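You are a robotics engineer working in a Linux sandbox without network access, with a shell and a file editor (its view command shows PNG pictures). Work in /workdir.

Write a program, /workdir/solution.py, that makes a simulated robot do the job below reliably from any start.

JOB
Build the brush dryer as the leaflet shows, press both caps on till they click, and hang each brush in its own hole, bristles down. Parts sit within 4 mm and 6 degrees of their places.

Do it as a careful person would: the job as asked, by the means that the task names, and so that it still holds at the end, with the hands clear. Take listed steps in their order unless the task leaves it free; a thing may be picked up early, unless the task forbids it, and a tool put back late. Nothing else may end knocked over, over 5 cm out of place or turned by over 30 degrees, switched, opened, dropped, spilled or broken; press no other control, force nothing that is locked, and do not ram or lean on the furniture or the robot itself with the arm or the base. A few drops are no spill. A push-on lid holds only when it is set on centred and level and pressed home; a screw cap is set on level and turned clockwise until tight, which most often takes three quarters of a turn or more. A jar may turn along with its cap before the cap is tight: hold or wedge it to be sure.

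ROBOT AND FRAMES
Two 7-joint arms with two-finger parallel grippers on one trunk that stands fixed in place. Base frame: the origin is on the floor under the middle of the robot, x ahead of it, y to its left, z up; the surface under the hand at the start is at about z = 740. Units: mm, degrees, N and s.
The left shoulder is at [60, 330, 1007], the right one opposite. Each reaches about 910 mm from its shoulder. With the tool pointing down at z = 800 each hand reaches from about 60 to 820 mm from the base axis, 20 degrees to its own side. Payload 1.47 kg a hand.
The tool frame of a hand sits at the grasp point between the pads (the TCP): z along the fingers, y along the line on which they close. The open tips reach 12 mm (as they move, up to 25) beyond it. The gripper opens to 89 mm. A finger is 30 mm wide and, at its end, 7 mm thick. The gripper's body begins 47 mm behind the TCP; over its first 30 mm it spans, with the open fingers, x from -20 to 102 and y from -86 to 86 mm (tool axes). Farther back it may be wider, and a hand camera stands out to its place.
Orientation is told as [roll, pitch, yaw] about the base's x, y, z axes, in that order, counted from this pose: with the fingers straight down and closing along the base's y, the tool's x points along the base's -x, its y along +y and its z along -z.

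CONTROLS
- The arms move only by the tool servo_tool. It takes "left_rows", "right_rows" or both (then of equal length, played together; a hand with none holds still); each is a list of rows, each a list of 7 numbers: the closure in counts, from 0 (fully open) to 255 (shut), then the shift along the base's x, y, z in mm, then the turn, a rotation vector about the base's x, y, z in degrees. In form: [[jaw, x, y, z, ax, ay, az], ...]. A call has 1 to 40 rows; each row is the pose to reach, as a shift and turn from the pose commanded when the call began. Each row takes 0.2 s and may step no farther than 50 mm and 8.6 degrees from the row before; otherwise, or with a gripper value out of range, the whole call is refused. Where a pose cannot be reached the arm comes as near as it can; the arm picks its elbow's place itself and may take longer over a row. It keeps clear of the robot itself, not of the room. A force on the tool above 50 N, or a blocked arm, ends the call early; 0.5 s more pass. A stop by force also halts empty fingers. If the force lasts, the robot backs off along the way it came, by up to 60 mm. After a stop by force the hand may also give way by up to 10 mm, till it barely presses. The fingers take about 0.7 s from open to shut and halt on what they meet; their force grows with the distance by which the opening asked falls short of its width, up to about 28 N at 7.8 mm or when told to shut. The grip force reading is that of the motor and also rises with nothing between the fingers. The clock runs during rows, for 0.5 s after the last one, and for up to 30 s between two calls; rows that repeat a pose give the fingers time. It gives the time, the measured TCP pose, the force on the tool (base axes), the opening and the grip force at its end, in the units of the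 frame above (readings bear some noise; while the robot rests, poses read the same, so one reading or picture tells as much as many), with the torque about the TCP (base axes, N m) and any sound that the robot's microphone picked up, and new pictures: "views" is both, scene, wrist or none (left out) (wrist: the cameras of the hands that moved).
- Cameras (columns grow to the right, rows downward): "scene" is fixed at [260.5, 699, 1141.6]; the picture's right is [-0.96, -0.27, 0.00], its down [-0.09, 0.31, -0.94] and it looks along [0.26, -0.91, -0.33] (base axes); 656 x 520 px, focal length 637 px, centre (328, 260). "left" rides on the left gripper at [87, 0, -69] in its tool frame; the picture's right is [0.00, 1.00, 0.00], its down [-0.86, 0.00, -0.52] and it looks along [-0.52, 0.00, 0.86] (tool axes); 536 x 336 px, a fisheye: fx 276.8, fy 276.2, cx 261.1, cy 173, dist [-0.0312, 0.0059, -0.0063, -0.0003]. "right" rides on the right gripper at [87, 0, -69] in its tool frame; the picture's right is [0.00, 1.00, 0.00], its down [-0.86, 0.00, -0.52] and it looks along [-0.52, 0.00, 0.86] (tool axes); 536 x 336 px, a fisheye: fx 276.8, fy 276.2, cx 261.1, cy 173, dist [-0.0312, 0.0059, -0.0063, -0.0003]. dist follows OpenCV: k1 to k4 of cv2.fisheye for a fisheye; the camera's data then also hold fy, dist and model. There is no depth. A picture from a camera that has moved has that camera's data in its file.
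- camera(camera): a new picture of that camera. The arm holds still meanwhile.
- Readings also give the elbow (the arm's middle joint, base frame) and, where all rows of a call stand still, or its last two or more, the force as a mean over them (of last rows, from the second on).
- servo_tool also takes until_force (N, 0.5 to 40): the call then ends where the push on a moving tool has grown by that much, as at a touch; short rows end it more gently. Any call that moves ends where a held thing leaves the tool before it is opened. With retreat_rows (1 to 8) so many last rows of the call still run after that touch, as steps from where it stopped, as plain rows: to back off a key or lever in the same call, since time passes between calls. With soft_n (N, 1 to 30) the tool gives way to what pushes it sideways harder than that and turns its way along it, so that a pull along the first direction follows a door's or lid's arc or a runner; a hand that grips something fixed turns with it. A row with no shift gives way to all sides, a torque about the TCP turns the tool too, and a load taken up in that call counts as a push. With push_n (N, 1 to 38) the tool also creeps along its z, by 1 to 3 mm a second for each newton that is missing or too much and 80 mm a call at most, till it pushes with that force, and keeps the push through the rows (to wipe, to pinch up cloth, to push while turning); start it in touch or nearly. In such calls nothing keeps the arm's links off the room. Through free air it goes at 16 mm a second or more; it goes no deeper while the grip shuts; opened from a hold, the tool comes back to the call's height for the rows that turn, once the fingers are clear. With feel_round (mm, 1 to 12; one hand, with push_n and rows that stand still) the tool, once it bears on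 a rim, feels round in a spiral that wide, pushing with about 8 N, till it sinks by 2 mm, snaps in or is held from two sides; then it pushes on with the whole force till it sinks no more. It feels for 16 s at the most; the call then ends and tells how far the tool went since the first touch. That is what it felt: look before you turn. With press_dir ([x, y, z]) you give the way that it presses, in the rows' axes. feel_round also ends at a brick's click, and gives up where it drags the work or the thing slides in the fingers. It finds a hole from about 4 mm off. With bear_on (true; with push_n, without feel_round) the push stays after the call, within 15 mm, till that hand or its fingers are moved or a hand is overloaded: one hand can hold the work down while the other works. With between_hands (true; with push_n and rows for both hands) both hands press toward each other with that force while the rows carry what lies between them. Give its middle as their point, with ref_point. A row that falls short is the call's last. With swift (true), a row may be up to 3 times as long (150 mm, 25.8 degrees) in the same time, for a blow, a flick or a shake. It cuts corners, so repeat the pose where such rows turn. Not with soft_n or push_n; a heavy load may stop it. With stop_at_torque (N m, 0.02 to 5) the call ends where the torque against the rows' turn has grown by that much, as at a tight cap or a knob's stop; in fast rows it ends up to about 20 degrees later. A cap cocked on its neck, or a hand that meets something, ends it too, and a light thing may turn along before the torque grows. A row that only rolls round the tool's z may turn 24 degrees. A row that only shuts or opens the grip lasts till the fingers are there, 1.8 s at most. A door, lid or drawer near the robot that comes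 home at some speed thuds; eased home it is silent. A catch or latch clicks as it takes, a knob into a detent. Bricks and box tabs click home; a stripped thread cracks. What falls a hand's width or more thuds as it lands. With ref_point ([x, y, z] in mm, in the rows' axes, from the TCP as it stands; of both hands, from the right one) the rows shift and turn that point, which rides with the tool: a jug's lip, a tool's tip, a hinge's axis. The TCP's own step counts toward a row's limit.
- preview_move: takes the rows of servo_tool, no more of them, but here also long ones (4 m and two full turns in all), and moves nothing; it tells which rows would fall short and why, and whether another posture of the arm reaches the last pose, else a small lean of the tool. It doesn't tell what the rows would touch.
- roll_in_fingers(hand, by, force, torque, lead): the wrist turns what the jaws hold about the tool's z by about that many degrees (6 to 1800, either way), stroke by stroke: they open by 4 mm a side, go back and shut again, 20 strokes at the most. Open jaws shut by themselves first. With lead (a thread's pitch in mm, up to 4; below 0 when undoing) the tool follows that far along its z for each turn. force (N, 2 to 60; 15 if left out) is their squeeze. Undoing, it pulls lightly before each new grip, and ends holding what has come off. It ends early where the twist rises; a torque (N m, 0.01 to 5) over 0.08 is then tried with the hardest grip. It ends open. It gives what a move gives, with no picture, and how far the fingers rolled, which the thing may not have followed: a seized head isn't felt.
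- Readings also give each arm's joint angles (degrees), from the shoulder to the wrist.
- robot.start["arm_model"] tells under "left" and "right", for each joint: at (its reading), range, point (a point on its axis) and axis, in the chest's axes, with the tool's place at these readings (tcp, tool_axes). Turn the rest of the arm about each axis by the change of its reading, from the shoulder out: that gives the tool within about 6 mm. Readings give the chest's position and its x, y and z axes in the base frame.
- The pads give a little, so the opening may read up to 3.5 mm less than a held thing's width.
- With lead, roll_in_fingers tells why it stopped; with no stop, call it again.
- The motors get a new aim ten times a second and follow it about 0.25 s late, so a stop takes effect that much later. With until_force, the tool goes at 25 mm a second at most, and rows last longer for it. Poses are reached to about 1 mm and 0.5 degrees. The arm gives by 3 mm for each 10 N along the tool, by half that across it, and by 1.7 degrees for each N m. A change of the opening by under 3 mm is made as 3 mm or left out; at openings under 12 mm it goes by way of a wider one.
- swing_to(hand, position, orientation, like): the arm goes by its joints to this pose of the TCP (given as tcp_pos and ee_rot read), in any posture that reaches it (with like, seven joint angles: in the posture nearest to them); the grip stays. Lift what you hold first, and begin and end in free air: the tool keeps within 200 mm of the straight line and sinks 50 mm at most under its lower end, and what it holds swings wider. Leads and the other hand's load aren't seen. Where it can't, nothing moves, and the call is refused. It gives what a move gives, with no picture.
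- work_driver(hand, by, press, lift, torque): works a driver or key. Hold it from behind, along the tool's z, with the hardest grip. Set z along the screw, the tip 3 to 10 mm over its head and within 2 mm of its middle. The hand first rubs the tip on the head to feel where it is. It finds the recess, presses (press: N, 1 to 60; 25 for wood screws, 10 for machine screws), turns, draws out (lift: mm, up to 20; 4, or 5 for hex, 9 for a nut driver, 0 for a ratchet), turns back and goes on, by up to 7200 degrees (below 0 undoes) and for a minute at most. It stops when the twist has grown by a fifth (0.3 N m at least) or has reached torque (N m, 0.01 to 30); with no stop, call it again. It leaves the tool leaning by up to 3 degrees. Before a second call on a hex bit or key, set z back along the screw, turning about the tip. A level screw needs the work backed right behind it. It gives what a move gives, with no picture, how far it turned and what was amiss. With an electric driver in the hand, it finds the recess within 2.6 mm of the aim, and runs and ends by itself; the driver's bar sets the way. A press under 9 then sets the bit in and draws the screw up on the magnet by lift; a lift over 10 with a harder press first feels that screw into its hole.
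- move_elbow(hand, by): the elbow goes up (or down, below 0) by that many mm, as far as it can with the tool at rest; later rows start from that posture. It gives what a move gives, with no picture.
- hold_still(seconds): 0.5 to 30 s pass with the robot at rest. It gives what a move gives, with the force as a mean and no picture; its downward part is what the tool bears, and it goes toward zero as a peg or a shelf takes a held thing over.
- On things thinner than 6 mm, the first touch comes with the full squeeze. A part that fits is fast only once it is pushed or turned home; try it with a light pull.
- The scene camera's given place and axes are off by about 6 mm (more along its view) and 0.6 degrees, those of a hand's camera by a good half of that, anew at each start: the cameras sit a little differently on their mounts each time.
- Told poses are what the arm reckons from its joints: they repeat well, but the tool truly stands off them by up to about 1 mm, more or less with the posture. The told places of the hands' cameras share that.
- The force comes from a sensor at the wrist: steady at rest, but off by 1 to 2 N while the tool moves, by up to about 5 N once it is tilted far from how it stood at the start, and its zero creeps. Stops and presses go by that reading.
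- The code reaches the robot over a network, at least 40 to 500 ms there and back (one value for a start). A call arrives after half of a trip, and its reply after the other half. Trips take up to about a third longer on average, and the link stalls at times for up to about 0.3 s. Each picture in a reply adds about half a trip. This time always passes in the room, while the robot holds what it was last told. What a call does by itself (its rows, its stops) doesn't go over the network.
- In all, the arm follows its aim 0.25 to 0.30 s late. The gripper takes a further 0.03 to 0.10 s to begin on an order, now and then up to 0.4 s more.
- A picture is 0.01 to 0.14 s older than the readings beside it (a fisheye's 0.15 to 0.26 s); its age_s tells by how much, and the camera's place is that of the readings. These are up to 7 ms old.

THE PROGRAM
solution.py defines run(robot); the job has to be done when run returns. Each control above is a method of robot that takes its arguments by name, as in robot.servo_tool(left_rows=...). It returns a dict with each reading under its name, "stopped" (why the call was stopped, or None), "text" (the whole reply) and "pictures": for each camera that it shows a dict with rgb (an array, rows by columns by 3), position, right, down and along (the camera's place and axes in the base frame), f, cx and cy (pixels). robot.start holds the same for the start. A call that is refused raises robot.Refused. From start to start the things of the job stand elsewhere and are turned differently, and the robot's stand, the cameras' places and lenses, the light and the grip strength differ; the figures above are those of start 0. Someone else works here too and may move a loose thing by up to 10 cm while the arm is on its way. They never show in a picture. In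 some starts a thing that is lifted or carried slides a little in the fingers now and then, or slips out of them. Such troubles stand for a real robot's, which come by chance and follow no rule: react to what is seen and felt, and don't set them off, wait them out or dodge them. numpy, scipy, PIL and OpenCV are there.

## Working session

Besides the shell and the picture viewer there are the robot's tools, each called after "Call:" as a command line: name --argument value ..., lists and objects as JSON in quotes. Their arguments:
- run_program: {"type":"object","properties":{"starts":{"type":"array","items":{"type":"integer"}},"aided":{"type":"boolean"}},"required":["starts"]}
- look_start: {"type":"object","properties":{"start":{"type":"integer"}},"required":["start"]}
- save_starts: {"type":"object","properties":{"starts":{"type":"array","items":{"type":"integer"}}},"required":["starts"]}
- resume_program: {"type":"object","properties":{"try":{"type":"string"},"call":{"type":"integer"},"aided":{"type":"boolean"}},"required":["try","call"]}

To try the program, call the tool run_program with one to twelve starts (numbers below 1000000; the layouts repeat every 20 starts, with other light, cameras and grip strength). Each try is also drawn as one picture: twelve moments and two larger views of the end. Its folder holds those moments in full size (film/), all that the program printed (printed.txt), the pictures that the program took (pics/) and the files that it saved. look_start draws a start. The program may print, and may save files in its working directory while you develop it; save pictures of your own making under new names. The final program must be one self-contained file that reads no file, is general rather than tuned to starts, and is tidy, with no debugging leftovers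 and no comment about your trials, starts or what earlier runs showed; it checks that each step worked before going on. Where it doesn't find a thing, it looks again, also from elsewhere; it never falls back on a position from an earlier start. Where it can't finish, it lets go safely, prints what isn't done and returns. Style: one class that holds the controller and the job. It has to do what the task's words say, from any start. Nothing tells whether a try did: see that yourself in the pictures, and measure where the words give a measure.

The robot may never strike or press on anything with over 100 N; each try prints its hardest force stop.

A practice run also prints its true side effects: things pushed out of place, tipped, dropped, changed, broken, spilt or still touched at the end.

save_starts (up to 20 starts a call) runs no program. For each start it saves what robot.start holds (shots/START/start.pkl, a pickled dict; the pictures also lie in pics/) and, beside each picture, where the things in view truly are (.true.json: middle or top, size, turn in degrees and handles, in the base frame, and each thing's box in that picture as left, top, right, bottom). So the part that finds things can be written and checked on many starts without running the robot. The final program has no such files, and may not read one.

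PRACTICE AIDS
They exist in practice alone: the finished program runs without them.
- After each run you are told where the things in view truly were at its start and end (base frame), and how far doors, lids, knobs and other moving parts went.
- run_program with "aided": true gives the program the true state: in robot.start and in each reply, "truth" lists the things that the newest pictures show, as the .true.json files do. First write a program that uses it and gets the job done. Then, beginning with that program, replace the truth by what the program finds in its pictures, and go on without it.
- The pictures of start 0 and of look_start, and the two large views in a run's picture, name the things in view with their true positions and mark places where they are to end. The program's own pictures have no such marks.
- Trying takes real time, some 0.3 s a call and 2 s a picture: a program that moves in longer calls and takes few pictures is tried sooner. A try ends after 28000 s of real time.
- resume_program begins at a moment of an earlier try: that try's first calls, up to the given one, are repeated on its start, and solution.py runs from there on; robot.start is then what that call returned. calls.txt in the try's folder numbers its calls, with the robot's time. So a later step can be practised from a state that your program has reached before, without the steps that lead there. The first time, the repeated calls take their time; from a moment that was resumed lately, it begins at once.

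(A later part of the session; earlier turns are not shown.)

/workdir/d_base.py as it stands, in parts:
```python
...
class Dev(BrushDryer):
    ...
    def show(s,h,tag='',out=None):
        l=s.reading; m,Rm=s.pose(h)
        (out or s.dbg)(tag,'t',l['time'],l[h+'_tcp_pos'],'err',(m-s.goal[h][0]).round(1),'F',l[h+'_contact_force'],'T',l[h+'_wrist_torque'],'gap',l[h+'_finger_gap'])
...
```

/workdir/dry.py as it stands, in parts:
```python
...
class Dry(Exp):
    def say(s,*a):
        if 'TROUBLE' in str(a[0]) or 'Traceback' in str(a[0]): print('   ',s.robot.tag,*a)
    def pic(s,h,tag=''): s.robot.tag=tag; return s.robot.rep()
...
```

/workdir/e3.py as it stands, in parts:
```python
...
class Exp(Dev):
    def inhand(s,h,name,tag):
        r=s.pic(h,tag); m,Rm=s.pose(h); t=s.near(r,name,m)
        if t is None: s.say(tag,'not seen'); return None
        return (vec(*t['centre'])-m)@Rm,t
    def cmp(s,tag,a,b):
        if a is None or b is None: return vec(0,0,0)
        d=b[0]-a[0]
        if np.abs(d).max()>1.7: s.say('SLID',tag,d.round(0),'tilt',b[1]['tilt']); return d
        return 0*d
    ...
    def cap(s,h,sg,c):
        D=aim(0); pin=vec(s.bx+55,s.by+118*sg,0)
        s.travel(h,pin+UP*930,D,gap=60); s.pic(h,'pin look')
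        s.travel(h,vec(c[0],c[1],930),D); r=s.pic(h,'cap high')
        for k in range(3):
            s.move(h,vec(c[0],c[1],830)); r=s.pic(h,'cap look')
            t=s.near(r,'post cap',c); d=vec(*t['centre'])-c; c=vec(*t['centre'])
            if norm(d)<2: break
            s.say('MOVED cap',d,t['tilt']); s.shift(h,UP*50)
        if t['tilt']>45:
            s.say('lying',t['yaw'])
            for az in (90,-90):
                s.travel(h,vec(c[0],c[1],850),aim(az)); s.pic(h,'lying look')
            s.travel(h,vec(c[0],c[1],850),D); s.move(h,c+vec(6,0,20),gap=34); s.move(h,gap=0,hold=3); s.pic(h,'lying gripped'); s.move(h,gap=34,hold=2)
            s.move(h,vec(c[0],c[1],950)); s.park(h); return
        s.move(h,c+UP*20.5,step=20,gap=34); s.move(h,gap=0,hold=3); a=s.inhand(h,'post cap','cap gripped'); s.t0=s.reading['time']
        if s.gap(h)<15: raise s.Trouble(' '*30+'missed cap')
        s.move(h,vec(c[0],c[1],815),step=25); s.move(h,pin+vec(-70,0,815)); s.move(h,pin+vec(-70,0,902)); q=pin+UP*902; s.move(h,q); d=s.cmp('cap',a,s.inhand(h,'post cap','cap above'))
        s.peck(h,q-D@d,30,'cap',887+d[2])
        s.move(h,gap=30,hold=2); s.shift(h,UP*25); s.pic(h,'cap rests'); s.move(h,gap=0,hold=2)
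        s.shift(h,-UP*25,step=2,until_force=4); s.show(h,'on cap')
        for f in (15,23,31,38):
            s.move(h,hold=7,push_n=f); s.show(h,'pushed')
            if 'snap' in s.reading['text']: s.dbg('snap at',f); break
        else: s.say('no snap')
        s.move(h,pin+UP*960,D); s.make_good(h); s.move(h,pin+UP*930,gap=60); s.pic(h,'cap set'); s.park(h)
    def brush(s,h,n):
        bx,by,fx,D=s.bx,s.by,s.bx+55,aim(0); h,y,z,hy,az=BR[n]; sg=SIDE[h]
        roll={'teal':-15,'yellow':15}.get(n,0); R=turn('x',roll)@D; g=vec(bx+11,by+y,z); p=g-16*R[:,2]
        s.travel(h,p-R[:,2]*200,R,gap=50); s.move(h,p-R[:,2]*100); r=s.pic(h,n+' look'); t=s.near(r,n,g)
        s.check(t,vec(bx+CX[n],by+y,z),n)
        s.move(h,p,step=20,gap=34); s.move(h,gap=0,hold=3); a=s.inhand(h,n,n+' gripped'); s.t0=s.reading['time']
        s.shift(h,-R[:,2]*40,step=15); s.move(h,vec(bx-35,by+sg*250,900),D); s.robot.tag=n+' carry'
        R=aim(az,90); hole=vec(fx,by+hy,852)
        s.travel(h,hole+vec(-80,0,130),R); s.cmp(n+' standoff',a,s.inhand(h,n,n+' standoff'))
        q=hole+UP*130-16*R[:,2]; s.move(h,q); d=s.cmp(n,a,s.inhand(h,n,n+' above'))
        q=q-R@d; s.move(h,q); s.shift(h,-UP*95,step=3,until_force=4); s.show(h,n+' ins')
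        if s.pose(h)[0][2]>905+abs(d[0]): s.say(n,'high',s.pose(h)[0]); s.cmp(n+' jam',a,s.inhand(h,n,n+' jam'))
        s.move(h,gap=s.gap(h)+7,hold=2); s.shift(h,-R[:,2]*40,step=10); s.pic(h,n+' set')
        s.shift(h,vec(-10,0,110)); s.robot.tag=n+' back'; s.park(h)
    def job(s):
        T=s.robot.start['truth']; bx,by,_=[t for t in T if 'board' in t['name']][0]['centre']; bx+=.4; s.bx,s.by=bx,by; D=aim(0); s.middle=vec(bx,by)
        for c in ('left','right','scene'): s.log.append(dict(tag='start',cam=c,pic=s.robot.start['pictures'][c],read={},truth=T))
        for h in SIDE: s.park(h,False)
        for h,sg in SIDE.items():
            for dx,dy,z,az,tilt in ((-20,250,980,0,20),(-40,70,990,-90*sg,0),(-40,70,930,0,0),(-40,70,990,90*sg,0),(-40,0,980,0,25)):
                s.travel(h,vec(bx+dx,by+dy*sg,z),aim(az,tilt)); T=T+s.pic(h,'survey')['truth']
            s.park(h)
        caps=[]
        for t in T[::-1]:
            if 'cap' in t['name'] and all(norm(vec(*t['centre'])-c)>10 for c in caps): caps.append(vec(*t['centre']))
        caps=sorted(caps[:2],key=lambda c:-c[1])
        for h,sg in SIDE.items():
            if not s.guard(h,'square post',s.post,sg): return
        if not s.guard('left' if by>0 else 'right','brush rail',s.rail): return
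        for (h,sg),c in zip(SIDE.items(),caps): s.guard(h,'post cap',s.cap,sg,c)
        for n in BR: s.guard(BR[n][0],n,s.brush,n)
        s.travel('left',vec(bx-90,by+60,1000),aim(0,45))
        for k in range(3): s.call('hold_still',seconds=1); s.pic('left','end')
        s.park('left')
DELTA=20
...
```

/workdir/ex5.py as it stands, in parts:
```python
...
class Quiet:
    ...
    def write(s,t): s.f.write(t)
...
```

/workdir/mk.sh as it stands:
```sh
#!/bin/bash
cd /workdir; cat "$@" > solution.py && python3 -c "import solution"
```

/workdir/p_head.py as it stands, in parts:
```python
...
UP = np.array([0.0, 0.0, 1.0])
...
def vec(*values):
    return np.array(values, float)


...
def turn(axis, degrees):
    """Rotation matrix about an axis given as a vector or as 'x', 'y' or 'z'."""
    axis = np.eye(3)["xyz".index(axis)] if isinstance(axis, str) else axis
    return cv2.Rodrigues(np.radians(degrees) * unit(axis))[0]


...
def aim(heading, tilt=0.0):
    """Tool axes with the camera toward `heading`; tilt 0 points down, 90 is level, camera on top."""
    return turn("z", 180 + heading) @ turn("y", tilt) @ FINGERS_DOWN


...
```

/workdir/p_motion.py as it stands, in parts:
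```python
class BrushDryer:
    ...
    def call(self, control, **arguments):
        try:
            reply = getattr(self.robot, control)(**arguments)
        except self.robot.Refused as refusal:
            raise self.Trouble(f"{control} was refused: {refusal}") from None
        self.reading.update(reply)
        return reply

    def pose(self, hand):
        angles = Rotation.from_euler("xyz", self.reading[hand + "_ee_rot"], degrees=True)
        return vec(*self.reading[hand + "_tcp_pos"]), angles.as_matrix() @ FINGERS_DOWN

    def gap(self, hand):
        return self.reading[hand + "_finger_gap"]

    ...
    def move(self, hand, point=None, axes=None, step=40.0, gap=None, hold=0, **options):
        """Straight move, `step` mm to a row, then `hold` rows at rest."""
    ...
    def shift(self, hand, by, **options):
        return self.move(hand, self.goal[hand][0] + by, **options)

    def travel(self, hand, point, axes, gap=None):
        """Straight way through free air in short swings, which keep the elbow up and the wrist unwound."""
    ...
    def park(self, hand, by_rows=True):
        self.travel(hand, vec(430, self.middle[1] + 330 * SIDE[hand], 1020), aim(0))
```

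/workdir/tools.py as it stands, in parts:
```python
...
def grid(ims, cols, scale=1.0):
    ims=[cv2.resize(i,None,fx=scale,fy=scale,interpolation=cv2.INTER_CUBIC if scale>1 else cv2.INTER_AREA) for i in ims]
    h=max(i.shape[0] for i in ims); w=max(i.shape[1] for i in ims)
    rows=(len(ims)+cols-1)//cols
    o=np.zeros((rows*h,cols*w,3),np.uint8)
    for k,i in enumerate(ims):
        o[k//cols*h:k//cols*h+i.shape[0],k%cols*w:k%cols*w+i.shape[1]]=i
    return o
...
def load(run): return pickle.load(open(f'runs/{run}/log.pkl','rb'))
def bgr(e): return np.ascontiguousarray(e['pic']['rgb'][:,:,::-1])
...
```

```bash
cd /workdir
python - <<'E'
s=open('e3.py').read()
s=s.replace("R=turn('x',roll)@D; g=","R=turn('x',roll)@aim(0,-1.5); g=").replace("R=aim(az,90); hole","R=aim(az,88.5); hole")
a=s.index("        q=q-R@d;"); b=s.index("    def job")
s=s[:a]+'''        q=q-R@d
        for k in range(3):
            s.move(h,q); s.shift(h,-UP*95,step=3,until_force=3); s.show(h,n+' ins')
            if s.pose(h)[0][2]>905+abs(d[0]): s.say(n,'high',s.pose(h)[0]); s.cmp(n+' jam',a,s.inhand(h,n,n+' jam'))
            s.shift(h,UP*1.2,hold=1); s.pic(h,n+' seated')
            s.move(h,gap=s.gap(h)+7,hold=2); s.pic(h,n+' open')
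            if n!='yellow' or not s.rattle(h): break
            s.move(h,gap=0,hold=3); s.shift(h,UP*80,step=10); s.say('RATTLE; lifted out ->',s.rattle(h),s.rattle(h))
        s.shift(h,-R[:,2]*40,step=10); s.pic(h,n+' set')
        s.shift(h,vec(-10,0,110)); s.robot.tag=n+' back'; s.park(h)
    def rattle(s,h):
        o=[]
        for k in range(2):
            s.call('hold_still',seconds=.6); r=s.pic(h,'watch'); o.append([(t['yaw'],t['tilt']) for t in r['truth'] if t['name'][:4] in('purp','red ','teal','yell') and t['centre'][2]>850])
        return o[0]!=o[1]
'''+s[b:]
s=s.replace("""        s.travel('left',vec(bx-90,by+60,1000),aim(0,45))
        for k in range(3): s.call('hold_still',seconds=1); s.pic('left','end')
""","""        s.travel('left',vec(bx-90,by+60,1000),aim(0,45))
        if s.rattle('left'): s.say('RATTLE at end')
""")
open('e3.py','w').write(s)
E
./mk.sh p_head.py p_motion.py d_base.py e3.py; python dry.py 7 | cut -c1-150
```

```text
7 [418.4  95. ] elbow y -482 (survey) x -101 (start) dq 10 (yellow gripped) margin 6 j7 (black above)
     clear 19 (purple carry) 29 (purple back)
```

Call:
run_program --starts '[20,21,23,24,26,27,28,29,30,33,37,38]' --aided true

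```text
start 20: the program ran to its end; ended at 435 s after 341 calls; force stops 0; side effects: none; picture: runs/021_start20/film.png
truly, at the start (base frame, mm): brush rail middle [480.0, -55.0, 765.0], turned -90.0 degrees; square post middle [414.0, 30.0, 802.0], turned -90.0 degrees; square post middle [414.0, -140.0, 802.0], turned -90.0 degrees; pink blush brush middle [500.0, -262.0, 769.0], turned -90.0 degrees; black buffing brush middle [503.0, 196.0, 768.0], turned -90.0 degrees; teal contour brush middle [502.0, 112.0, 767.0], turned -90.0 degrees; red concealer brush middle [505.0, -304.0, 766.0], turned -90.0 degrees; purple blending brush middle [504.0, 154.0, 765.0], turned -90.0 degrees; yellow liner brush middle [508.0, -220.0, 764.0], turned -90.0 degrees; post cap middle [395.0, 151.0, 756.0], turned 178.0 degrees; post cap middle [421.0, -187.0, 756.0], turned -95.0 degrees; green work board middle [518.0, -55.0, 756.0], turned -90.0 degrees; dryer foot middle [573.0, -55.0, 761.0], turned -90.0 degrees; dryer leaflet middle [823.0, -38.0, 873.0], turned -93.0 degrees
truly, at the end (base frame, mm): brush rail middle [573.0, -55.0, 845.0], turned -90.0 degrees; square post middle [573.0, 63.0, 808.0], turned -89.0 degrees; square post middle [573.0, -173.0, 808.0], turned -90.0 degrees; pink blush brush middle [573.0, 33.0, 866.0], turned -94.0 degrees; black buffing brush middle [573.0, -2.0, 869.0], turned -88.0 degrees; teal contour brush middle [573.0, -37.0, 868.0], turned -73.0 degrees; red concealer brush middle [573.0, -73.0, 870.0], turned -102.0 degrees; purple blending brush middle [572.0, -107.0, 870.0], turned -96.0 degrees; yellow liner brush middle [573.0, -143.0, 873.0], turned -113.0 degrees; post cap middle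 [573.0, 63.0, 861.0], turned 179.0 degrees; post cap middle [573.0, -173.0, 861.0], turned -95.0 degrees; green work board middle [518.0, -55.0, 756.0], turned -90.0 degrees; dryer foot middle [573.0, -55.0, 761.0], turned -90.0 degrees
SLID purple standoff [-0.  0. -2.] tilt 0

start 21: the program ran to its end; ended at 446 s after 339 calls; force stops 0; side effects: none; picture: runs/021_start21/film.png
truly, at the start (base frame, mm): brush rail middle [430.0, -55.0, 765.0], turned -90.0 degrees; square post middle [364.0, 30.0, 802.0], turned -90.0 degrees; square post middle [364.0, -140.0, 802.0], turned -90.0 degrees; pink blush brush middle [450.0, -262.0, 769.0], turned -90.0 degrees; black buffing brush middle [453.0, 196.0, 768.0], turned -90.0 degrees; teal contour brush middle [452.0, 112.0, 767.0], turned -90.0 degrees; red concealer brush middle [455.0, -304.0, 766.0], turned -90.0 degrees; purple blending brush middle [454.0, 154.0, 765.0], turned -90.0 degrees; yellow liner brush middle [458.0, -220.0, 764.0], turned -90.0 degrees; post cap middle [289.0, -122.0, 749.0], turned 106.0 degrees; post cap middle [282.0, -167.0, 749.0], turned 150.0 degrees; dryer foot middle [523.0, -55.0, 761.0], turned -90.0 degrees; green work board middle [468.0, -55.0, 756.0], turned -90.0 degrees; dryer leaflet middle [736.0, -29.0, 873.0], turned -87.0 degrees
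truly, at the end (base frame, mm): brush rail middle [523.0, -55.0, 845.0], turned -90.0 degrees; square post middle [524.0, 63.0, 808.0], turned -90.0 degrees; square post middle [523.0, -173.0, 808.0], turned -90.0 degrees; pink blush brush middle [523.0, 33.0, 866.0], turned -94.0 degrees; black buffing brush middle [523.0, -2.0, 869.0], turned -91.0 degrees; teal contour brush middle [524.0, -37.0, 868.0], turned -73.0 degrees; red concealer brush middle [523.0, -73.0, 870.0], turned -101.0 degrees; purple blending brush middle [524.0, -108.0, 870.0], turned -97.0 degrees; yellow liner brush middle [524.0, -142.0, 873.0], turned -117.0 degrees; post cap middle [524.0, 63.0, 861.0], turned 105.0 degrees; post cap middle [523.0, -173.0, 861.0], turned 150.0 degrees; green work board middle [468.0, -55.0, 756.0], turned -90.0 degrees; dryer foot middle [523.0, -55.0, 761.0], turned -90.0 degrees
SLID yellow [-1.  0. -2.] tilt 0

start 23: the program ran to its end; ended at 593 s after 347 calls; force stops 0; side effects: none; picture: runs/021_start23/film.png
truly, at the start (base frame, mm): brush rail middle [530.0, -5.0, 765.0], turned -90.0 degrees; square post middle [464.0, 80.0, 802.0], turned -90.0 degrees; square post middle [464.0, -90.0, 802.0], turned -90.0 degrees; pink blush brush middle [550.0, -212.0, 769.0], turned -90.0 degrees; black buffing brush middle [553.0, 246.0, 768.0], turned -90.0 degrees; teal contour brush middle [552.0, 162.0, 767.0], turned -90.0 degrees; red concealer brush middle [555.0, -254.0, 766.0], turned -90.0 degrees; purple blending brush middle [554.0, 204.0, 765.0], turned -90.0 degrees; yellow liner brush middle [558.0, -170.0, 764.0], turned -90.0 degrees; post cap middle [549.0, 318.0, 749.0], turned -1.0 degrees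; post cap middle [528.0, -311.0, 749.0], turned -175.0 degrees; green work board middle [568.0, -5.0, 756.0], turned -90.0 degrees; dryer foot middle [623.0, -5.0, 761.0], turned -90.0 degrees
truly, at the end (base frame, mm): brush rail middle [623.0, -4.0, 845.0], turned -90.0 degrees; square post middle [624.0, 113.0, 808.0], turned -90.0 degrees; square post middle [624.0, -123.0, 808.0], turned -90.0 degrees; pink blush brush middle [623.0, 83.0, 866.0], turned -168.0 degrees; black buffing brush middle [624.0, 48.0, 869.0], turned -144.0 degrees; teal contour brush middle [623.0, 13.0, 868.0], turned -102.0 degrees; red concealer brush middle [623.0, -22.0, 870.0], turned -127.0 degrees; purple blending brush middle [623.0, -57.0, 870.0], turned -96.0 degrees; yellow liner brush middle [623.0, -92.0, 873.0], turned -118.0 degrees; post cap middle [624.0, 113.0, 861.0], turned -1.0 degrees; post cap middle [624.0, -123.0, 861.0], turned -174.0 degrees

start 24: the program ran to its end; ended at 414 s after 331 calls; force stops 0; side effects: none; picture: runs/021_start24/film.png
truly, at the start (base frame, mm): brush rail middle [430.0, -55.0, 765.0], turned -90.0 degrees; square post middle [364.0, 30.0, 802.0], turned -90.0 degrees; square post middle [364.0, -140.0, 802.0], turned -90.0 degrees; pink blush brush middle [450.0, -262.0, 769.0], turned -90.0 degrees; black buffing brush middle [453.0, 196.0, 768.0], turned -90.0 degrees; teal contour brush middle [452.0, 112.0, 767.0], turned -90.0 degrees; red concealer brush middle [455.0, -304.0, 766.0], turned -90.0 degrees; purple blending brush middle [454.0, 154.0, 765.0], turned -90.0 degrees; yellow liner brush middle [458.0, -220.0, 764.0], turned -90.0 degrees; post cap middle [345.0, -92.0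, 756.0], turned 93.0 degrees; post cap middle [304.0, -14.0, 749.0], turned -116.0 degrees; dryer foot middle [523.0, -55.0, 761.0], turned -90.0 degrees; green work board middle [468.0, -55.0, 756.0], turned -90.0 degrees; dryer leaflet middle [774.0, -14.0, 873.0], turned -96.0 degrees
truly, at the end (base frame, mm): brush rail middle [524.0, -55.0, 845.0], turned -90.0 degrees; square post middle [523.0, 63.0, 808.0], turned -90.0 degrees; square post middle [523.0, -172.0, 808.0], turned -90.0 degrees; pink blush brush middle [523.0, 33.0, 866.0], turned -94.0 degrees; black buffing brush middle [523.0, -2.0, 869.0], turned -93.0 degrees; teal contour brush middle [524.0, -37.0, 868.0], turned -72.0 degrees; red concealer brush middle [524.0, -72.0, 870.0], turned -101.0 degrees; purple blending brush middle [524.0, -107.0, 870.0], turned -101.0 degrees; yellow liner brush middle [392.0, -183.0, 754.0], turned 120.0 degrees; post cap middle [523.0, -172.0, 861.0], turned 93.0 degrees; post cap middle [523.0, 63.0, 861.0], turned -116.0 degrees; green work board middle [468.0, -55.0, 756.0], turned -90.0 degrees; dryer foot middle [523.0, -55.0, 761.0], turned -90.0 degrees
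SLID black [-2.  0.  0.] tilt 0
TROUBLE yellow 6.9 (stopped (right hand): the held thing left the tool; the commanded pose is now t gap 0.0 at [ -27. -144.  957.]
[(array([ -76., -128.,  754.]), 120.0, 90)]

start 26: the program ran to its end; ended at 557 s after 334 calls; force stops 0; side effects: none; picture: runs/021_start26/film.png
truly, at the start (base frame, mm): brush rail middle [480.0, 45.0, 765.0], turned -90.0 degrees; square post middle [414.0, 130.0, 802.0], turned -90.0 degrees; square post middle [414.0, -40.0, 802.0], turned -90.0 degrees; pink blush brush middle [500.0, -162.0, 769.0], turned -90.0 degrees; black buffing brush middle [503.0, 296.0, 768.0], turned -90.0 degrees; teal contour brush middle [502.0, 212.0, 767.0], turned -90.0 degrees; red concealer brush middle [505.0, -204.0, 766.0], turned -90.0 degrees; purple blending brush middle [504.0, 254.0, 765.0], turned -90.0 degrees; yellow liner brush middle [508.0, -120.0, 764.0], turned -90.0 degrees; post cap middle [480.0, 345.0, 749.0], turned -25.0 degrees; post cap middle [416.0, -278.0, 749.0], turned 34.0 degrees; green work board middle [518.0, 45.0, 756.0], turned -90.0 degrees; dryer foot middle [573.0, 45.0, 761.0], turned -90.0 degrees; dryer leaflet middle [811.0, 39.0, 873.0], turned -99.0 degrees
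truly, at the end (base frame, mm): brush rail middle [573.0, 44.0, 845.0], turned -90.0 degrees; square post middle [574.0, 163.0, 808.0], turned -90.0 degrees; square post middle [573.0, -73.0, 808.0], turned -90.0 degrees; pink blush brush middle [574.0, 132.0, 866.0], turned -95.0 degrees; black buffing brush middle [573.0, 97.0, 869.0], turned -89.0 degrees; teal contour brush middle [574.0, 62.0, 868.0], turned -72.0 degrees; red concealer brush middle [574.0, 26.0, 870.0], turned -101.0 degrees; purple blending brush middle [573.0, -8.0, 870.0], turned -99.0 degrees; yellow liner brush middle [573.0, -43.0, 873.0], turned -117.0 degrees; post cap middle [574.0, 163.0, 861.0], turned -26.0 degrees; post cap middle [358.0, -281.0, 749.0], turned 35.0 degrees; green work board middle [518.0, 45.0, 756.0], turned -90.0 degrees; dryer foot middle [573.0, 45.0, 761.0], turned -90.0 degrees
TROUBLE post cap 0.0 missed cap gap 0.0 at [-102. -323.  770.]
[(array([ 56., 117., 861.]), -26.0, 0), (array([-160., -326.,  749.]), 35.0, 0)]
SLID purple [-1. -2. -0.] tilt 0

start 27: the program ran to its end; ended at 433 s after 336 calls; force stops 0; side effects: none; picture: runs/021_start27/film.png
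truly, at the start (base frame, mm): brush rail middle [380.0, 95.0, 765.0], turned -90.0 degrees; square post middle [314.0, 180.0, 802.0], turned -90.0 degrees; square post middle [314.0, 10.0, 802.0], turned -90.0 degrees; pink blush brush middle [400.0, -112.0, 769.0], turned -90.0 degrees; black buffing brush middle [403.0, 346.0, 768.0], turned -90.0 degrees; teal contour brush middle [402.0, 262.0, 767.0], turned -90.0 degrees; red concealer brush middle [405.0, -154.0, 766.0], turned -90.0 degrees; purple blending brush middle [404.0, 304.0, 765.0], turned -90.0 degrees; yellow liner brush middle [408.0, -70.0, 764.0], turned -90.0 degrees; post cap middle [262.0, 111.0, 749.0], turned 108.0 degrees; post cap middle [252.0, 43.0, 749.0], turned 129.0 degrees; dryer foot middle [473.0, 95.0, 761.0], turned -90.0 degrees; green work board middle [418.0, 95.0, 756.0], turned -90.0 degrees; dryer leaflet middle [726.0, 48.0, 873.0], turned -94.0 degrees
truly, at the end (base frame, mm): brush rail middle [473.0, 95.0, 845.0], turned -90.0 degrees; square post middle [473.0, 213.0, 808.0], turned -90.0 degrees; square post middle [473.0, -23.0, 808.0], turned -90.0 degrees; pink blush brush middle [473.0, 183.0, 866.0], turned -97.0 degrees; black buffing brush middle [472.0, 148.0, 869.0], turned -90.0 degrees; teal contour brush middle [472.0, 112.0, 868.0], turned -73.0 degrees; red concealer brush middle [473.0, 78.0, 870.0], turned -101.0 degrees; purple blending brush middle [473.0, 43.0, 870.0], turned -96.0 degrees; yellow liner brush middle [473.0, 8.0, 873.0], turned -118.0 degrees; post cap middle [473.0, 213.0, 861.0], turned 108.0 degrees; post cap middle [473.0, -23.0, 861.0], turned 129.0 degrees; dryer foot middle [473.0, 95.0, 761.0], turned -90.0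 degrees; green work board middle [418.0, 95.0, 756.0], turned -90.0 degrees; dryer leaflet middle [726.0, 48.0, 873.0], turned -94.0 degrees

start 28: the program ran to its end; ended at 598 s after 343 calls; force stops 0; side effects: none; picture: runs/021_start28/film.png
truly, at the start (base frame, mm): brush rail middle [480.0, -55.0, 765.0], turned -90.0 degrees; square post middle [414.0, 30.0, 802.0], turned -90.0 degrees; square post middle [414.0, -140.0, 802.0], turned -90.0 degrees; pink blush brush middle [500.0, -262.0, 769.0], turned -90.0 degrees; black buffing brush middle [503.0, 196.0, 768.0], turned -90.0 degrees; teal contour brush middle [502.0, 112.0, 767.0], turned -90.0 degrees; red concealer brush middle [505.0, -304.0, 766.0], turned -90.0 degrees; purple blending brush middle [504.0, 154.0, 765.0], turned -90.0 degrees; yellow liner brush middle [508.0, -220.0, 764.0], turned -90.0 degrees; post cap middle [538.0, 258.0, 749.0], turned -168.0 degrees; post cap middle [355.0, -175.0, 749.0], turned 41.0 degrees; green work board middle [518.0, -55.0, 756.0], turned -90.0 degrees; dryer foot middle [573.0, -55.0, 761.0], turned -90.0 degrees; dryer leaflet middle [821.0, -82.0, 873.0], turned -81.0 degrees
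truly, at the end (base frame, mm): brush rail middle [573.0, -55.0, 845.0], turned -90.0 degrees; square post middle [573.0, 63.0, 808.0], turned -90.0 degrees; square post middle [573.0, -173.0, 808.0], turned -90.0 degrees; pink blush brush middle [573.0, 33.0, 866.0], turned -33.0 degrees; black buffing brush middle [572.0, -2.0, 869.0], turned -72.0 degrees; teal contour brush middle [573.0, -37.0, 868.0], turned -75.0 degrees; red concealer brush middle [574.0, -72.0, 870.0], turned -101.0 degrees; purple blending brush middle [573.0, -107.0, 870.0], turned -97.0 degrees; yellow liner brush middle [573.0, -142.0, 873.0], turned -118.0 degrees; post cap middle [573.0, 63.0, 861.0], turned -167.0 degrees; post cap middle [573.0, -173.0, 861.0], turned 41.0 degrees; green work board middle [518.0, -54.0, 756.0], turned -90.0 degrees; dryer foot middle [573.0, -55.0, 761.0], turned -90.0 degrees

start 29: the program ran to its end; ended at 482 s after 342 calls; force stops 1, the hardest at 72 N; side effects: none; picture: runs/021_start29/film.png
truly, at the start (base frame, mm): brush rail middle [530.0, 45.0, 765.0], turned -90.0 degrees; square post middle [464.0, 130.0, 802.0], turned -90.0 degrees; square post middle [464.0, -40.0, 802.0], turned -90.0 degrees; pink blush brush middle [550.0, -162.0, 769.0], turned -90.0 degrees; black buffing brush middle [553.0, 296.0, 768.0], turned -90.0 degrees; teal contour brush middle [552.0, 212.0, 767.0], turned -90.0 degrees; red concealer brush middle [555.0, -204.0, 766.0], turned -90.0 degrees; purple blending brush middle [554.0, 254.0, 765.0], turned -90.0 degrees; yellow liner brush middle [558.0, -120.0, 764.0], turned -90.0 degrees; post cap middle [410.0, 265.0, 749.0], turned -89.0 degrees; post cap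 middle [447.0, -97.0, 756.0], turned 75.0 degrees; green work board middle [568.0, 45.0, 756.0], turned -90.0 degrees; dryer foot middle [623.0, 45.0, 761.0], turned -90.0 degrees
truly, at the end (base frame, mm): brush rail middle [624.0, 45.0, 845.0], turned -90.0 degrees; square post middle [623.0, 163.0, 808.0], turned -90.0 degrees; square post middle [623.0, -73.0, 808.0], turned -90.0 degrees; pink blush brush middle [623.0, 133.0, 866.0], turned -92.0 degrees; black buffing brush middle [624.0, 98.0, 869.0], turned -89.0 degrees; teal contour brush middle [623.0, 62.0, 868.0], turned -71.0 degrees; red concealer brush middle [624.0, 28.0, 870.0], turned -100.0 degrees; purple blending brush middle [623.0, -8.0, 870.0], turned -97.0 degrees; yellow liner brush middle [624.0, -42.0, 873.0], turned -118.0 degrees; post cap middle [410.0, 265.0, 749.0], turned -89.0 degrees; post cap middle [623.0, -73.0, 861.0], turned 74.0 degrees
lying -89.0
TROUBLE post cap 23.3 stopped in row 3 (left hand): the force on the tool passed its limit at 72 N (th gap 33.8 at [-154.  220.  773.]
[(array([-158.,  220.,  749.]), -89.0, 90), (array([-121., -142.,  756.]), 75.0, 0)]

start 30: the program ran to its end; ended at 468 s after 346 calls; force stops 0; side effects: none; picture: runs/021_start30/film.png
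truly, at the start (base frame, mm): brush rail middle [530.0, -5.0, 765.0], turned -90.0 degrees; square post middle [464.0, 80.0, 802.0], turned -90.0 degrees; square post middle [464.0, -90.0, 802.0], turned -90.0 degrees; pink blush brush middle [550.0, -212.0, 769.0], turned -90.0 degrees; black buffing brush middle [553.0, 246.0, 768.0], turned -90.0 degrees; teal contour brush middle [552.0, 162.0, 767.0], turned -90.0 degrees; red concealer brush middle [555.0, -254.0, 766.0], turned -90.0 degrees; purple blending brush middle [554.0, 204.0, 765.0], turned -90.0 degrees; yellow liner brush middle [558.0, -170.0, 764.0], turned -90.0 degrees; post cap middle [403.0, 135.0, 749.0], turned 27.0 degrees; post cap middle [409.0, 91.0, 749.0], turned -96.0 degrees; green work board middle [568.0, -5.0, 756.0], turned -90.0 degrees; dryer foot middle [623.0, -5.0, 761.0], turned -90.0 degrees
truly, at the end (base frame, mm): brush rail middle [623.0, -5.0, 845.0], turned -90.0 degrees; square post middle [623.0, 113.0, 808.0], turned -90.0 degrees; square post middle [623.0, -123.0, 808.0], turned -90.0 degrees; pink blush brush middle [623.0, 83.0, 866.0], turned -97.0 degrees; black buffing brush middle [623.0, 48.0, 869.0], turned -89.0 degrees; teal contour brush middle [624.0, 13.0, 868.0], turned -73.0 degrees; red concealer brush middle [624.0, -23.0, 870.0], turned -101.0 degrees; purple blending brush middle [624.0, -58.0, 870.0], turned -97.0 degrees; yellow liner brush middle [623.0, -92.0, 873.0], turned -118.0 degrees; post cap middle [623.0, 113.0, 861.0], turned 27.0 degrees; post cap middle [623.0, -123.0, 861.0], turned -96.0 degrees

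start 33: the program ran to its end; ended at 513 s after 339 calls; force stops 0; side effects: none; picture: runs/021_start33/film.png
truly, at the start (base frame, mm): brush rail middle [480.0, 95.0, 765.0], turned -90.0 degrees; square post middle [414.0, 180.0, 802.0], turned -90.0 degrees; square post middle [414.0, 10.0, 802.0], turned -90.0 degrees; pink blush brush middle [500.0, -112.0, 769.0], turned -90.0 degrees; black buffing brush middle [503.0, 346.0, 768.0], turned -90.0 degrees; teal contour brush middle [502.0, 262.0, 767.0], turned -90.0 degrees; red concealer brush middle [505.0, -154.0, 766.0], turned -90.0 degrees; purple blending brush middle [504.0, 304.0, 765.0], turned -90.0 degrees; yellow liner brush middle [508.0, -70.0, 764.0], turned -90.0 degrees; post cap middle [351.0, 170.0, 749.0], turned 117.0 degrees; post cap middle [348.0, 62.0, 749.0], turned 92.0 degrees; green work board middle [518.0, 95.0, 756.0], turned -90.0 degrees; dryer foot middle [573.0, 95.0, 761.0], turned -90.0 degrees
truly, at the end (base frame, mm): brush rail middle [574.0, 95.0, 845.0], turned -90.0 degrees; square post middle [573.0, 214.0, 808.0], turned -90.0 degrees; square post middle [573.0, -22.0, 808.0], turned -90.0 degrees; pink blush brush middle [574.0, 183.0, 866.0], turned 145.0 degrees; black buffing brush middle [574.0, 148.0, 869.0], turned -56.0 degrees; teal contour brush middle [574.0, 113.0, 868.0], turned -11.0 degrees; red concealer brush middle [574.0, 77.0, 870.0], turned -101.0 degrees; purple blending brush middle [573.0, 42.0, 870.0], turned -96.0 degrees; yellow liner brush middle [574.0, 7.0, 873.0], turned -111.0 degrees; post cap middle [573.0, 214.0, 861.0], turned 117.0 degrees; post cap middle [573.0, -22.0, 861.0], turned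 92.0 degrees; green work board middle [518.0, 95.0, 756.0], turned -90.0 degrees; dryer foot middle [573.0, 96.0, 761.0], turned -90.0 degrees
SLID post [ 0. -0.  2.] tilt 0
SLID rail [-1. -0.  2.] tilt 0

start 37: the program ran to its end; ended at 529 s after 362 calls; force stops 0; side effects: none; picture: runs/021_start37/film.png
truly, at the start (base frame, mm): brush rail middle [430.0, -5.0, 765.0], turned -90.0 degrees; square post middle [364.0, 80.0, 802.0], turned -90.0 degrees; square post middle [364.0, -90.0, 802.0], turned -90.0 degrees; pink blush brush middle [450.0, -212.0, 769.0], turned -90.0 degrees; black buffing brush middle [453.0, 246.0, 768.0], turned -90.0 degrees; teal contour brush middle [452.0, 162.0, 767.0], turned -90.0 degrees; red concealer brush middle [455.0, -254.0, 766.0], turned -90.0 degrees; purple blending brush middle [454.0, 204.0, 765.0], turned -90.0 degrees; yellow liner brush middle [458.0, -170.0, 764.0], turned -90.0 degrees; post cap middle [299.0, -90.0, 749.0], turned 111.0 degrees; post cap middle [382.0, 115.0, 756.0], turned -86.0 degrees; dryer foot middle [523.0, -5.0, 761.0], turned -90.0 degrees; green work board middle [468.0, -5.0, 756.0], turned -90.0 degrees; dryer leaflet middle [759.0, 16.0, 873.0], turned -96.0 degrees
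truly, at the end (base frame, mm): brush rail middle [523.0, -5.0, 845.0], turned -90.0 degrees; square post middle [523.0, 114.0, 808.0], turned -90.0 degrees; square post middle [522.0, -123.0, 808.0], turned -90.0 degrees; pink blush brush middle [523.0, 82.0, 866.0], turned -54.0 degrees; black buffing brush middle [523.0, 48.0, 869.0], turned 132.0 degrees; teal contour brush middle [523.0, 13.0, 868.0], turned -74.0 degrees; red concealer brush middle [524.0, -23.0, 870.0], turned -100.0 degrees; purple blending brush middle [523.0, -57.0, 870.0], turned -96.0 degrees; yellow liner brush middle [523.0, -93.0, 873.0], turned -114.0 degrees; post cap middle [522.0, -123.0, 861.0], turned 105.0 degrees; post cap middle [523.0, 114.0, 861.0], turned -76.0 degrees; green work board middle [468.0, -4.0, 756.0], turned -90.0 degrees; dryer foot middle [523.0, -5.0, 761.0], turned -90.0 degrees
cap pecks 8

start 38: the program ran to its end; ended at 507 s after 326 calls; force stops 0; side effects: none; picture: runs/021_start38/film.png
truly, at the start (base frame, mm): brush rail middle [430.0, -5.0, 765.0], turned -90.0 degrees; square post middle [364.0, 80.0, 802.0], turned -90.0 degrees; square post middle [364.0, -90.0, 802.0], turned -90.0 degrees; pink blush brush middle [450.0, -212.0, 769.0], turned -90.0 degrees; black buffing brush middle [453.0, 246.0, 768.0], turned -90.0 degrees; teal contour brush middle [452.0, 162.0, 767.0], turned -90.0 degrees; red concealer brush middle [455.0, -254.0, 766.0], turned -90.0 degrees; purple blending brush middle [454.0, 204.0, 765.0], turned -90.0 degrees; yellow liner brush middle [458.0, -170.0, 764.0], turned -90.0 degrees; post cap middle [335.0, 213.0, 756.0], turned 120.0 degrees; post cap middle [313.0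, -207.0, 749.0], turned -90.0 degrees; green work board middle [468.0, -5.0, 756.0], turned -90.0 degrees; dryer foot middle [523.0, -5.0, 761.0], turned -90.0 degrees; dryer leaflet middle [741.0, 26.0, 873.0], turned -85.0 degrees
truly, at the end (base frame, mm): brush rail middle [523.0, -4.0, 845.0], turned -90.0 degrees; square post middle [523.0, 113.0, 808.0], turned -90.0 degrees; square post middle [523.0, -122.0, 808.0], turned -90.0 degrees; pink blush brush middle [524.0, 84.0, 866.0], turned -91.0 degrees; black buffing brush middle [523.0, 48.0, 869.0], turned -92.0 degrees; teal contour brush middle [524.0, 14.0, 868.0], turned -73.0 degrees; red concealer brush middle [524.0, -21.0, 870.0], turned -101.0 degrees; purple blending brush middle [524.0, -57.0, 870.0], turned -97.0 degrees; yellow liner brush middle [524.0, -92.0, 873.0], turned -124.0 degrees; post cap middle [523.0, 113.0, 861.0], turned 120.0 degrees; post cap middle [313.0, -207.0, 750.0], turned -90.0 degrees; green work board middle [468.0, -4.0, 756.0], turned -90.0 degrees; dryer foot middle [523.0, -4.0, 761.0], turned -90.0 degrees
lying -90.0
SLID pink standoff [ 3. -1.  1.] tilt 0
SLID pink [ 3. -2.  1.] tilt 0
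SLID black standoff [ 1. -1.  5.] tilt 0
SLID black [-0. -0.  6.] tilt 0
SLID red standoff [ 2. -1.  1.] tilt 0
SLID red [ 3. -1.  1.] tilt 0
SLID yellow standoff [ 2. -1.  1.] tilt 0
SLID yellow [ 3. -1.  1.] tilt 0
```

```bash
cd /workdir
grep -n "cap\|pushed\|snap" runs/021_start37/full.txt | cut -c1-170 | head -20; python -c "
from tools import *
L=load('021_start33'); print([e['tag'] for e in L][:40])
T=['socket look','post look','post gripped','post above','post set','pins look','rail high','rail look','rail above']
ims=[bgr([e for e in L if e['tag']==t][0]) for t in T]
cv2.imwrite('v/a.png',grid(ims,3,.8))
"
```

```text
4:cap in t 199.3 [523.0, 114.3, 901.3] err [ 0.8  0.1 -0.7] F [0.6, 0.3, -0.2] T [-0.05, 0.08, -0.01] gap 18.7
5:cap pecks 8
6:on cap t 207.4 [522.7, 114.0, 900.8] err [ 0.5 -0.2 -1.2] F [0.6, 0.0, 0.0] T [-0.01, 0.09, -0.01] gap 0.0
7:pushed t 209.8 [525.2, 112.5, 895.0] err [0. 0. 0.] F [-0.2, 0.3, 14.0] T [-0.02, 0.06, -0.01] gap 0.0
8:     >> 212.1 heard: snap
9:pushed t 212.1 [527.2, 111.5, 894.1] err [0. 0. 0.] F [-1.9, 0.7, 23.4] T [-0.02, 0.25, 0.01] gap 0.0
10:snap at 23
11:cap in t 243.4 [524.2, -122.5, 883.2] err [ 0.8  0.5 -0. ] F [-0.4, -0.3, 0.7] T [0.03, -0.01, 0.0] gap 18.7
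12:on cap t 250.6 [523.8, -122.7, 894.8] err [ 0.4  0.3 -0. ] F [-0.3, -0.4, 0.7] T [0.05, -0.01, 0.0] gap 0.0
13:pushed t 253.1 [526.3, -121.5, 894.3] err [0. 0. 0.] F [-1.5, -0.6, 15.0] T [0.0, 0.07, 0.02] gap 0.0
14:     >> 255.4 heard: snap
15:pushed t 255.4 [528.1, -120.9, 893.2] err [0. 0. 0.] F [-2.4, -1.3, 23.2] T [0.04, 0.11, 0.03] gap 0.0
16:snap at 23
['start', 'start', 'start', 'survey', 'survey', 'survey', 'survey', 'survey', 'survey', 'survey', 'survey', 'survey', 'survey', 'socket look', 'post look', 'post gripped', 'post above', 'post set', 'socket look', 'post look', 'post gripped', 'post above', 'post set', 'pins look', 'rail high', 'rail look', 'rail gripped', 'rail above', 'rail set', 'pin look', 'cap high', 'cap look', 'cap gripped', 'cap above', 'cap rests', 'cap set', 'pin look', 'cap high', 'cap look', 'cap gripped']
```

View /workdir/v/a.png

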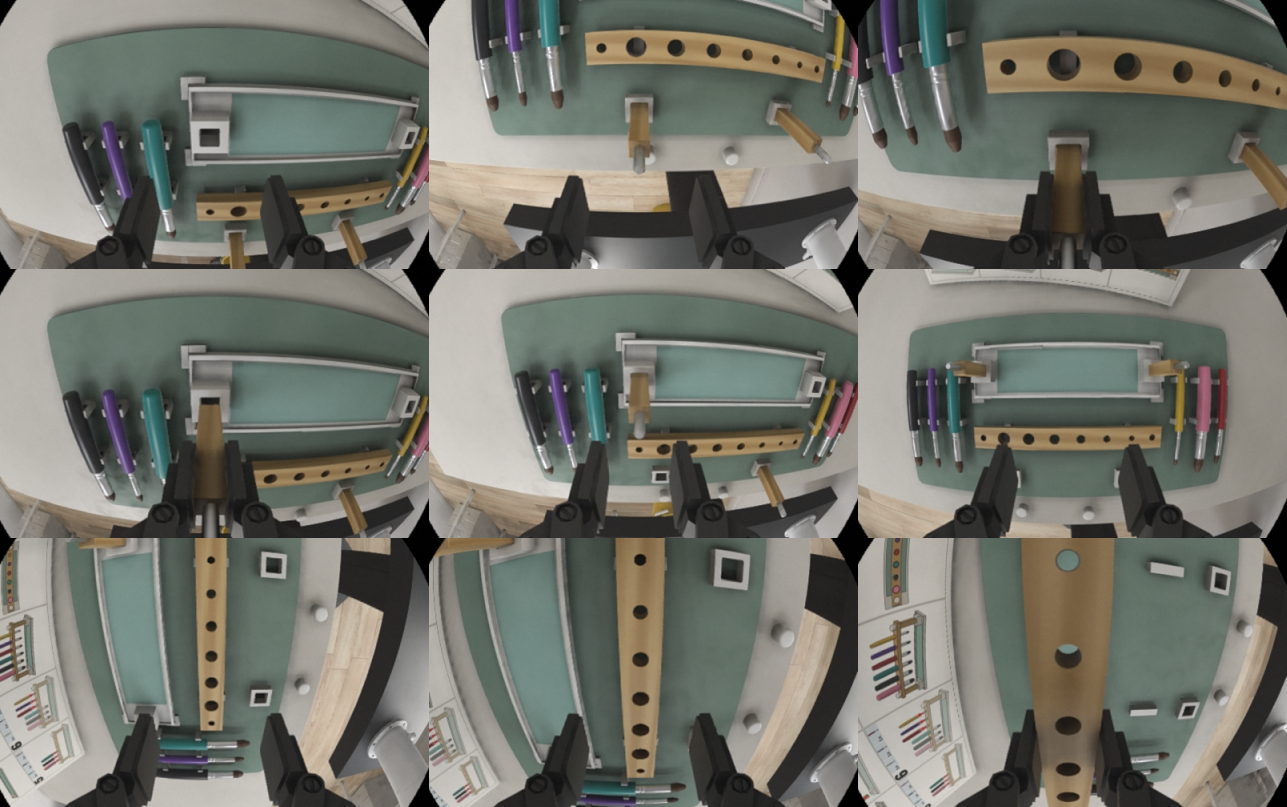

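```bash
cd /workdir && python -c "
from tools import *
L=load('021_start38')
T=['survey','pin look','cap look','cap gripped','cap above','cap rests','cap set','lying look','lying gripped','black look','black gripped','black standoff','black above','yellow standoff','yellow above','yellow seated']
ims=[bgr([e for e in L if e['tag']==t][0]) for t in T]
cv2.imwrite('v/a.png',grid(ims,4,.7))
"
```

```text
(no output)
```

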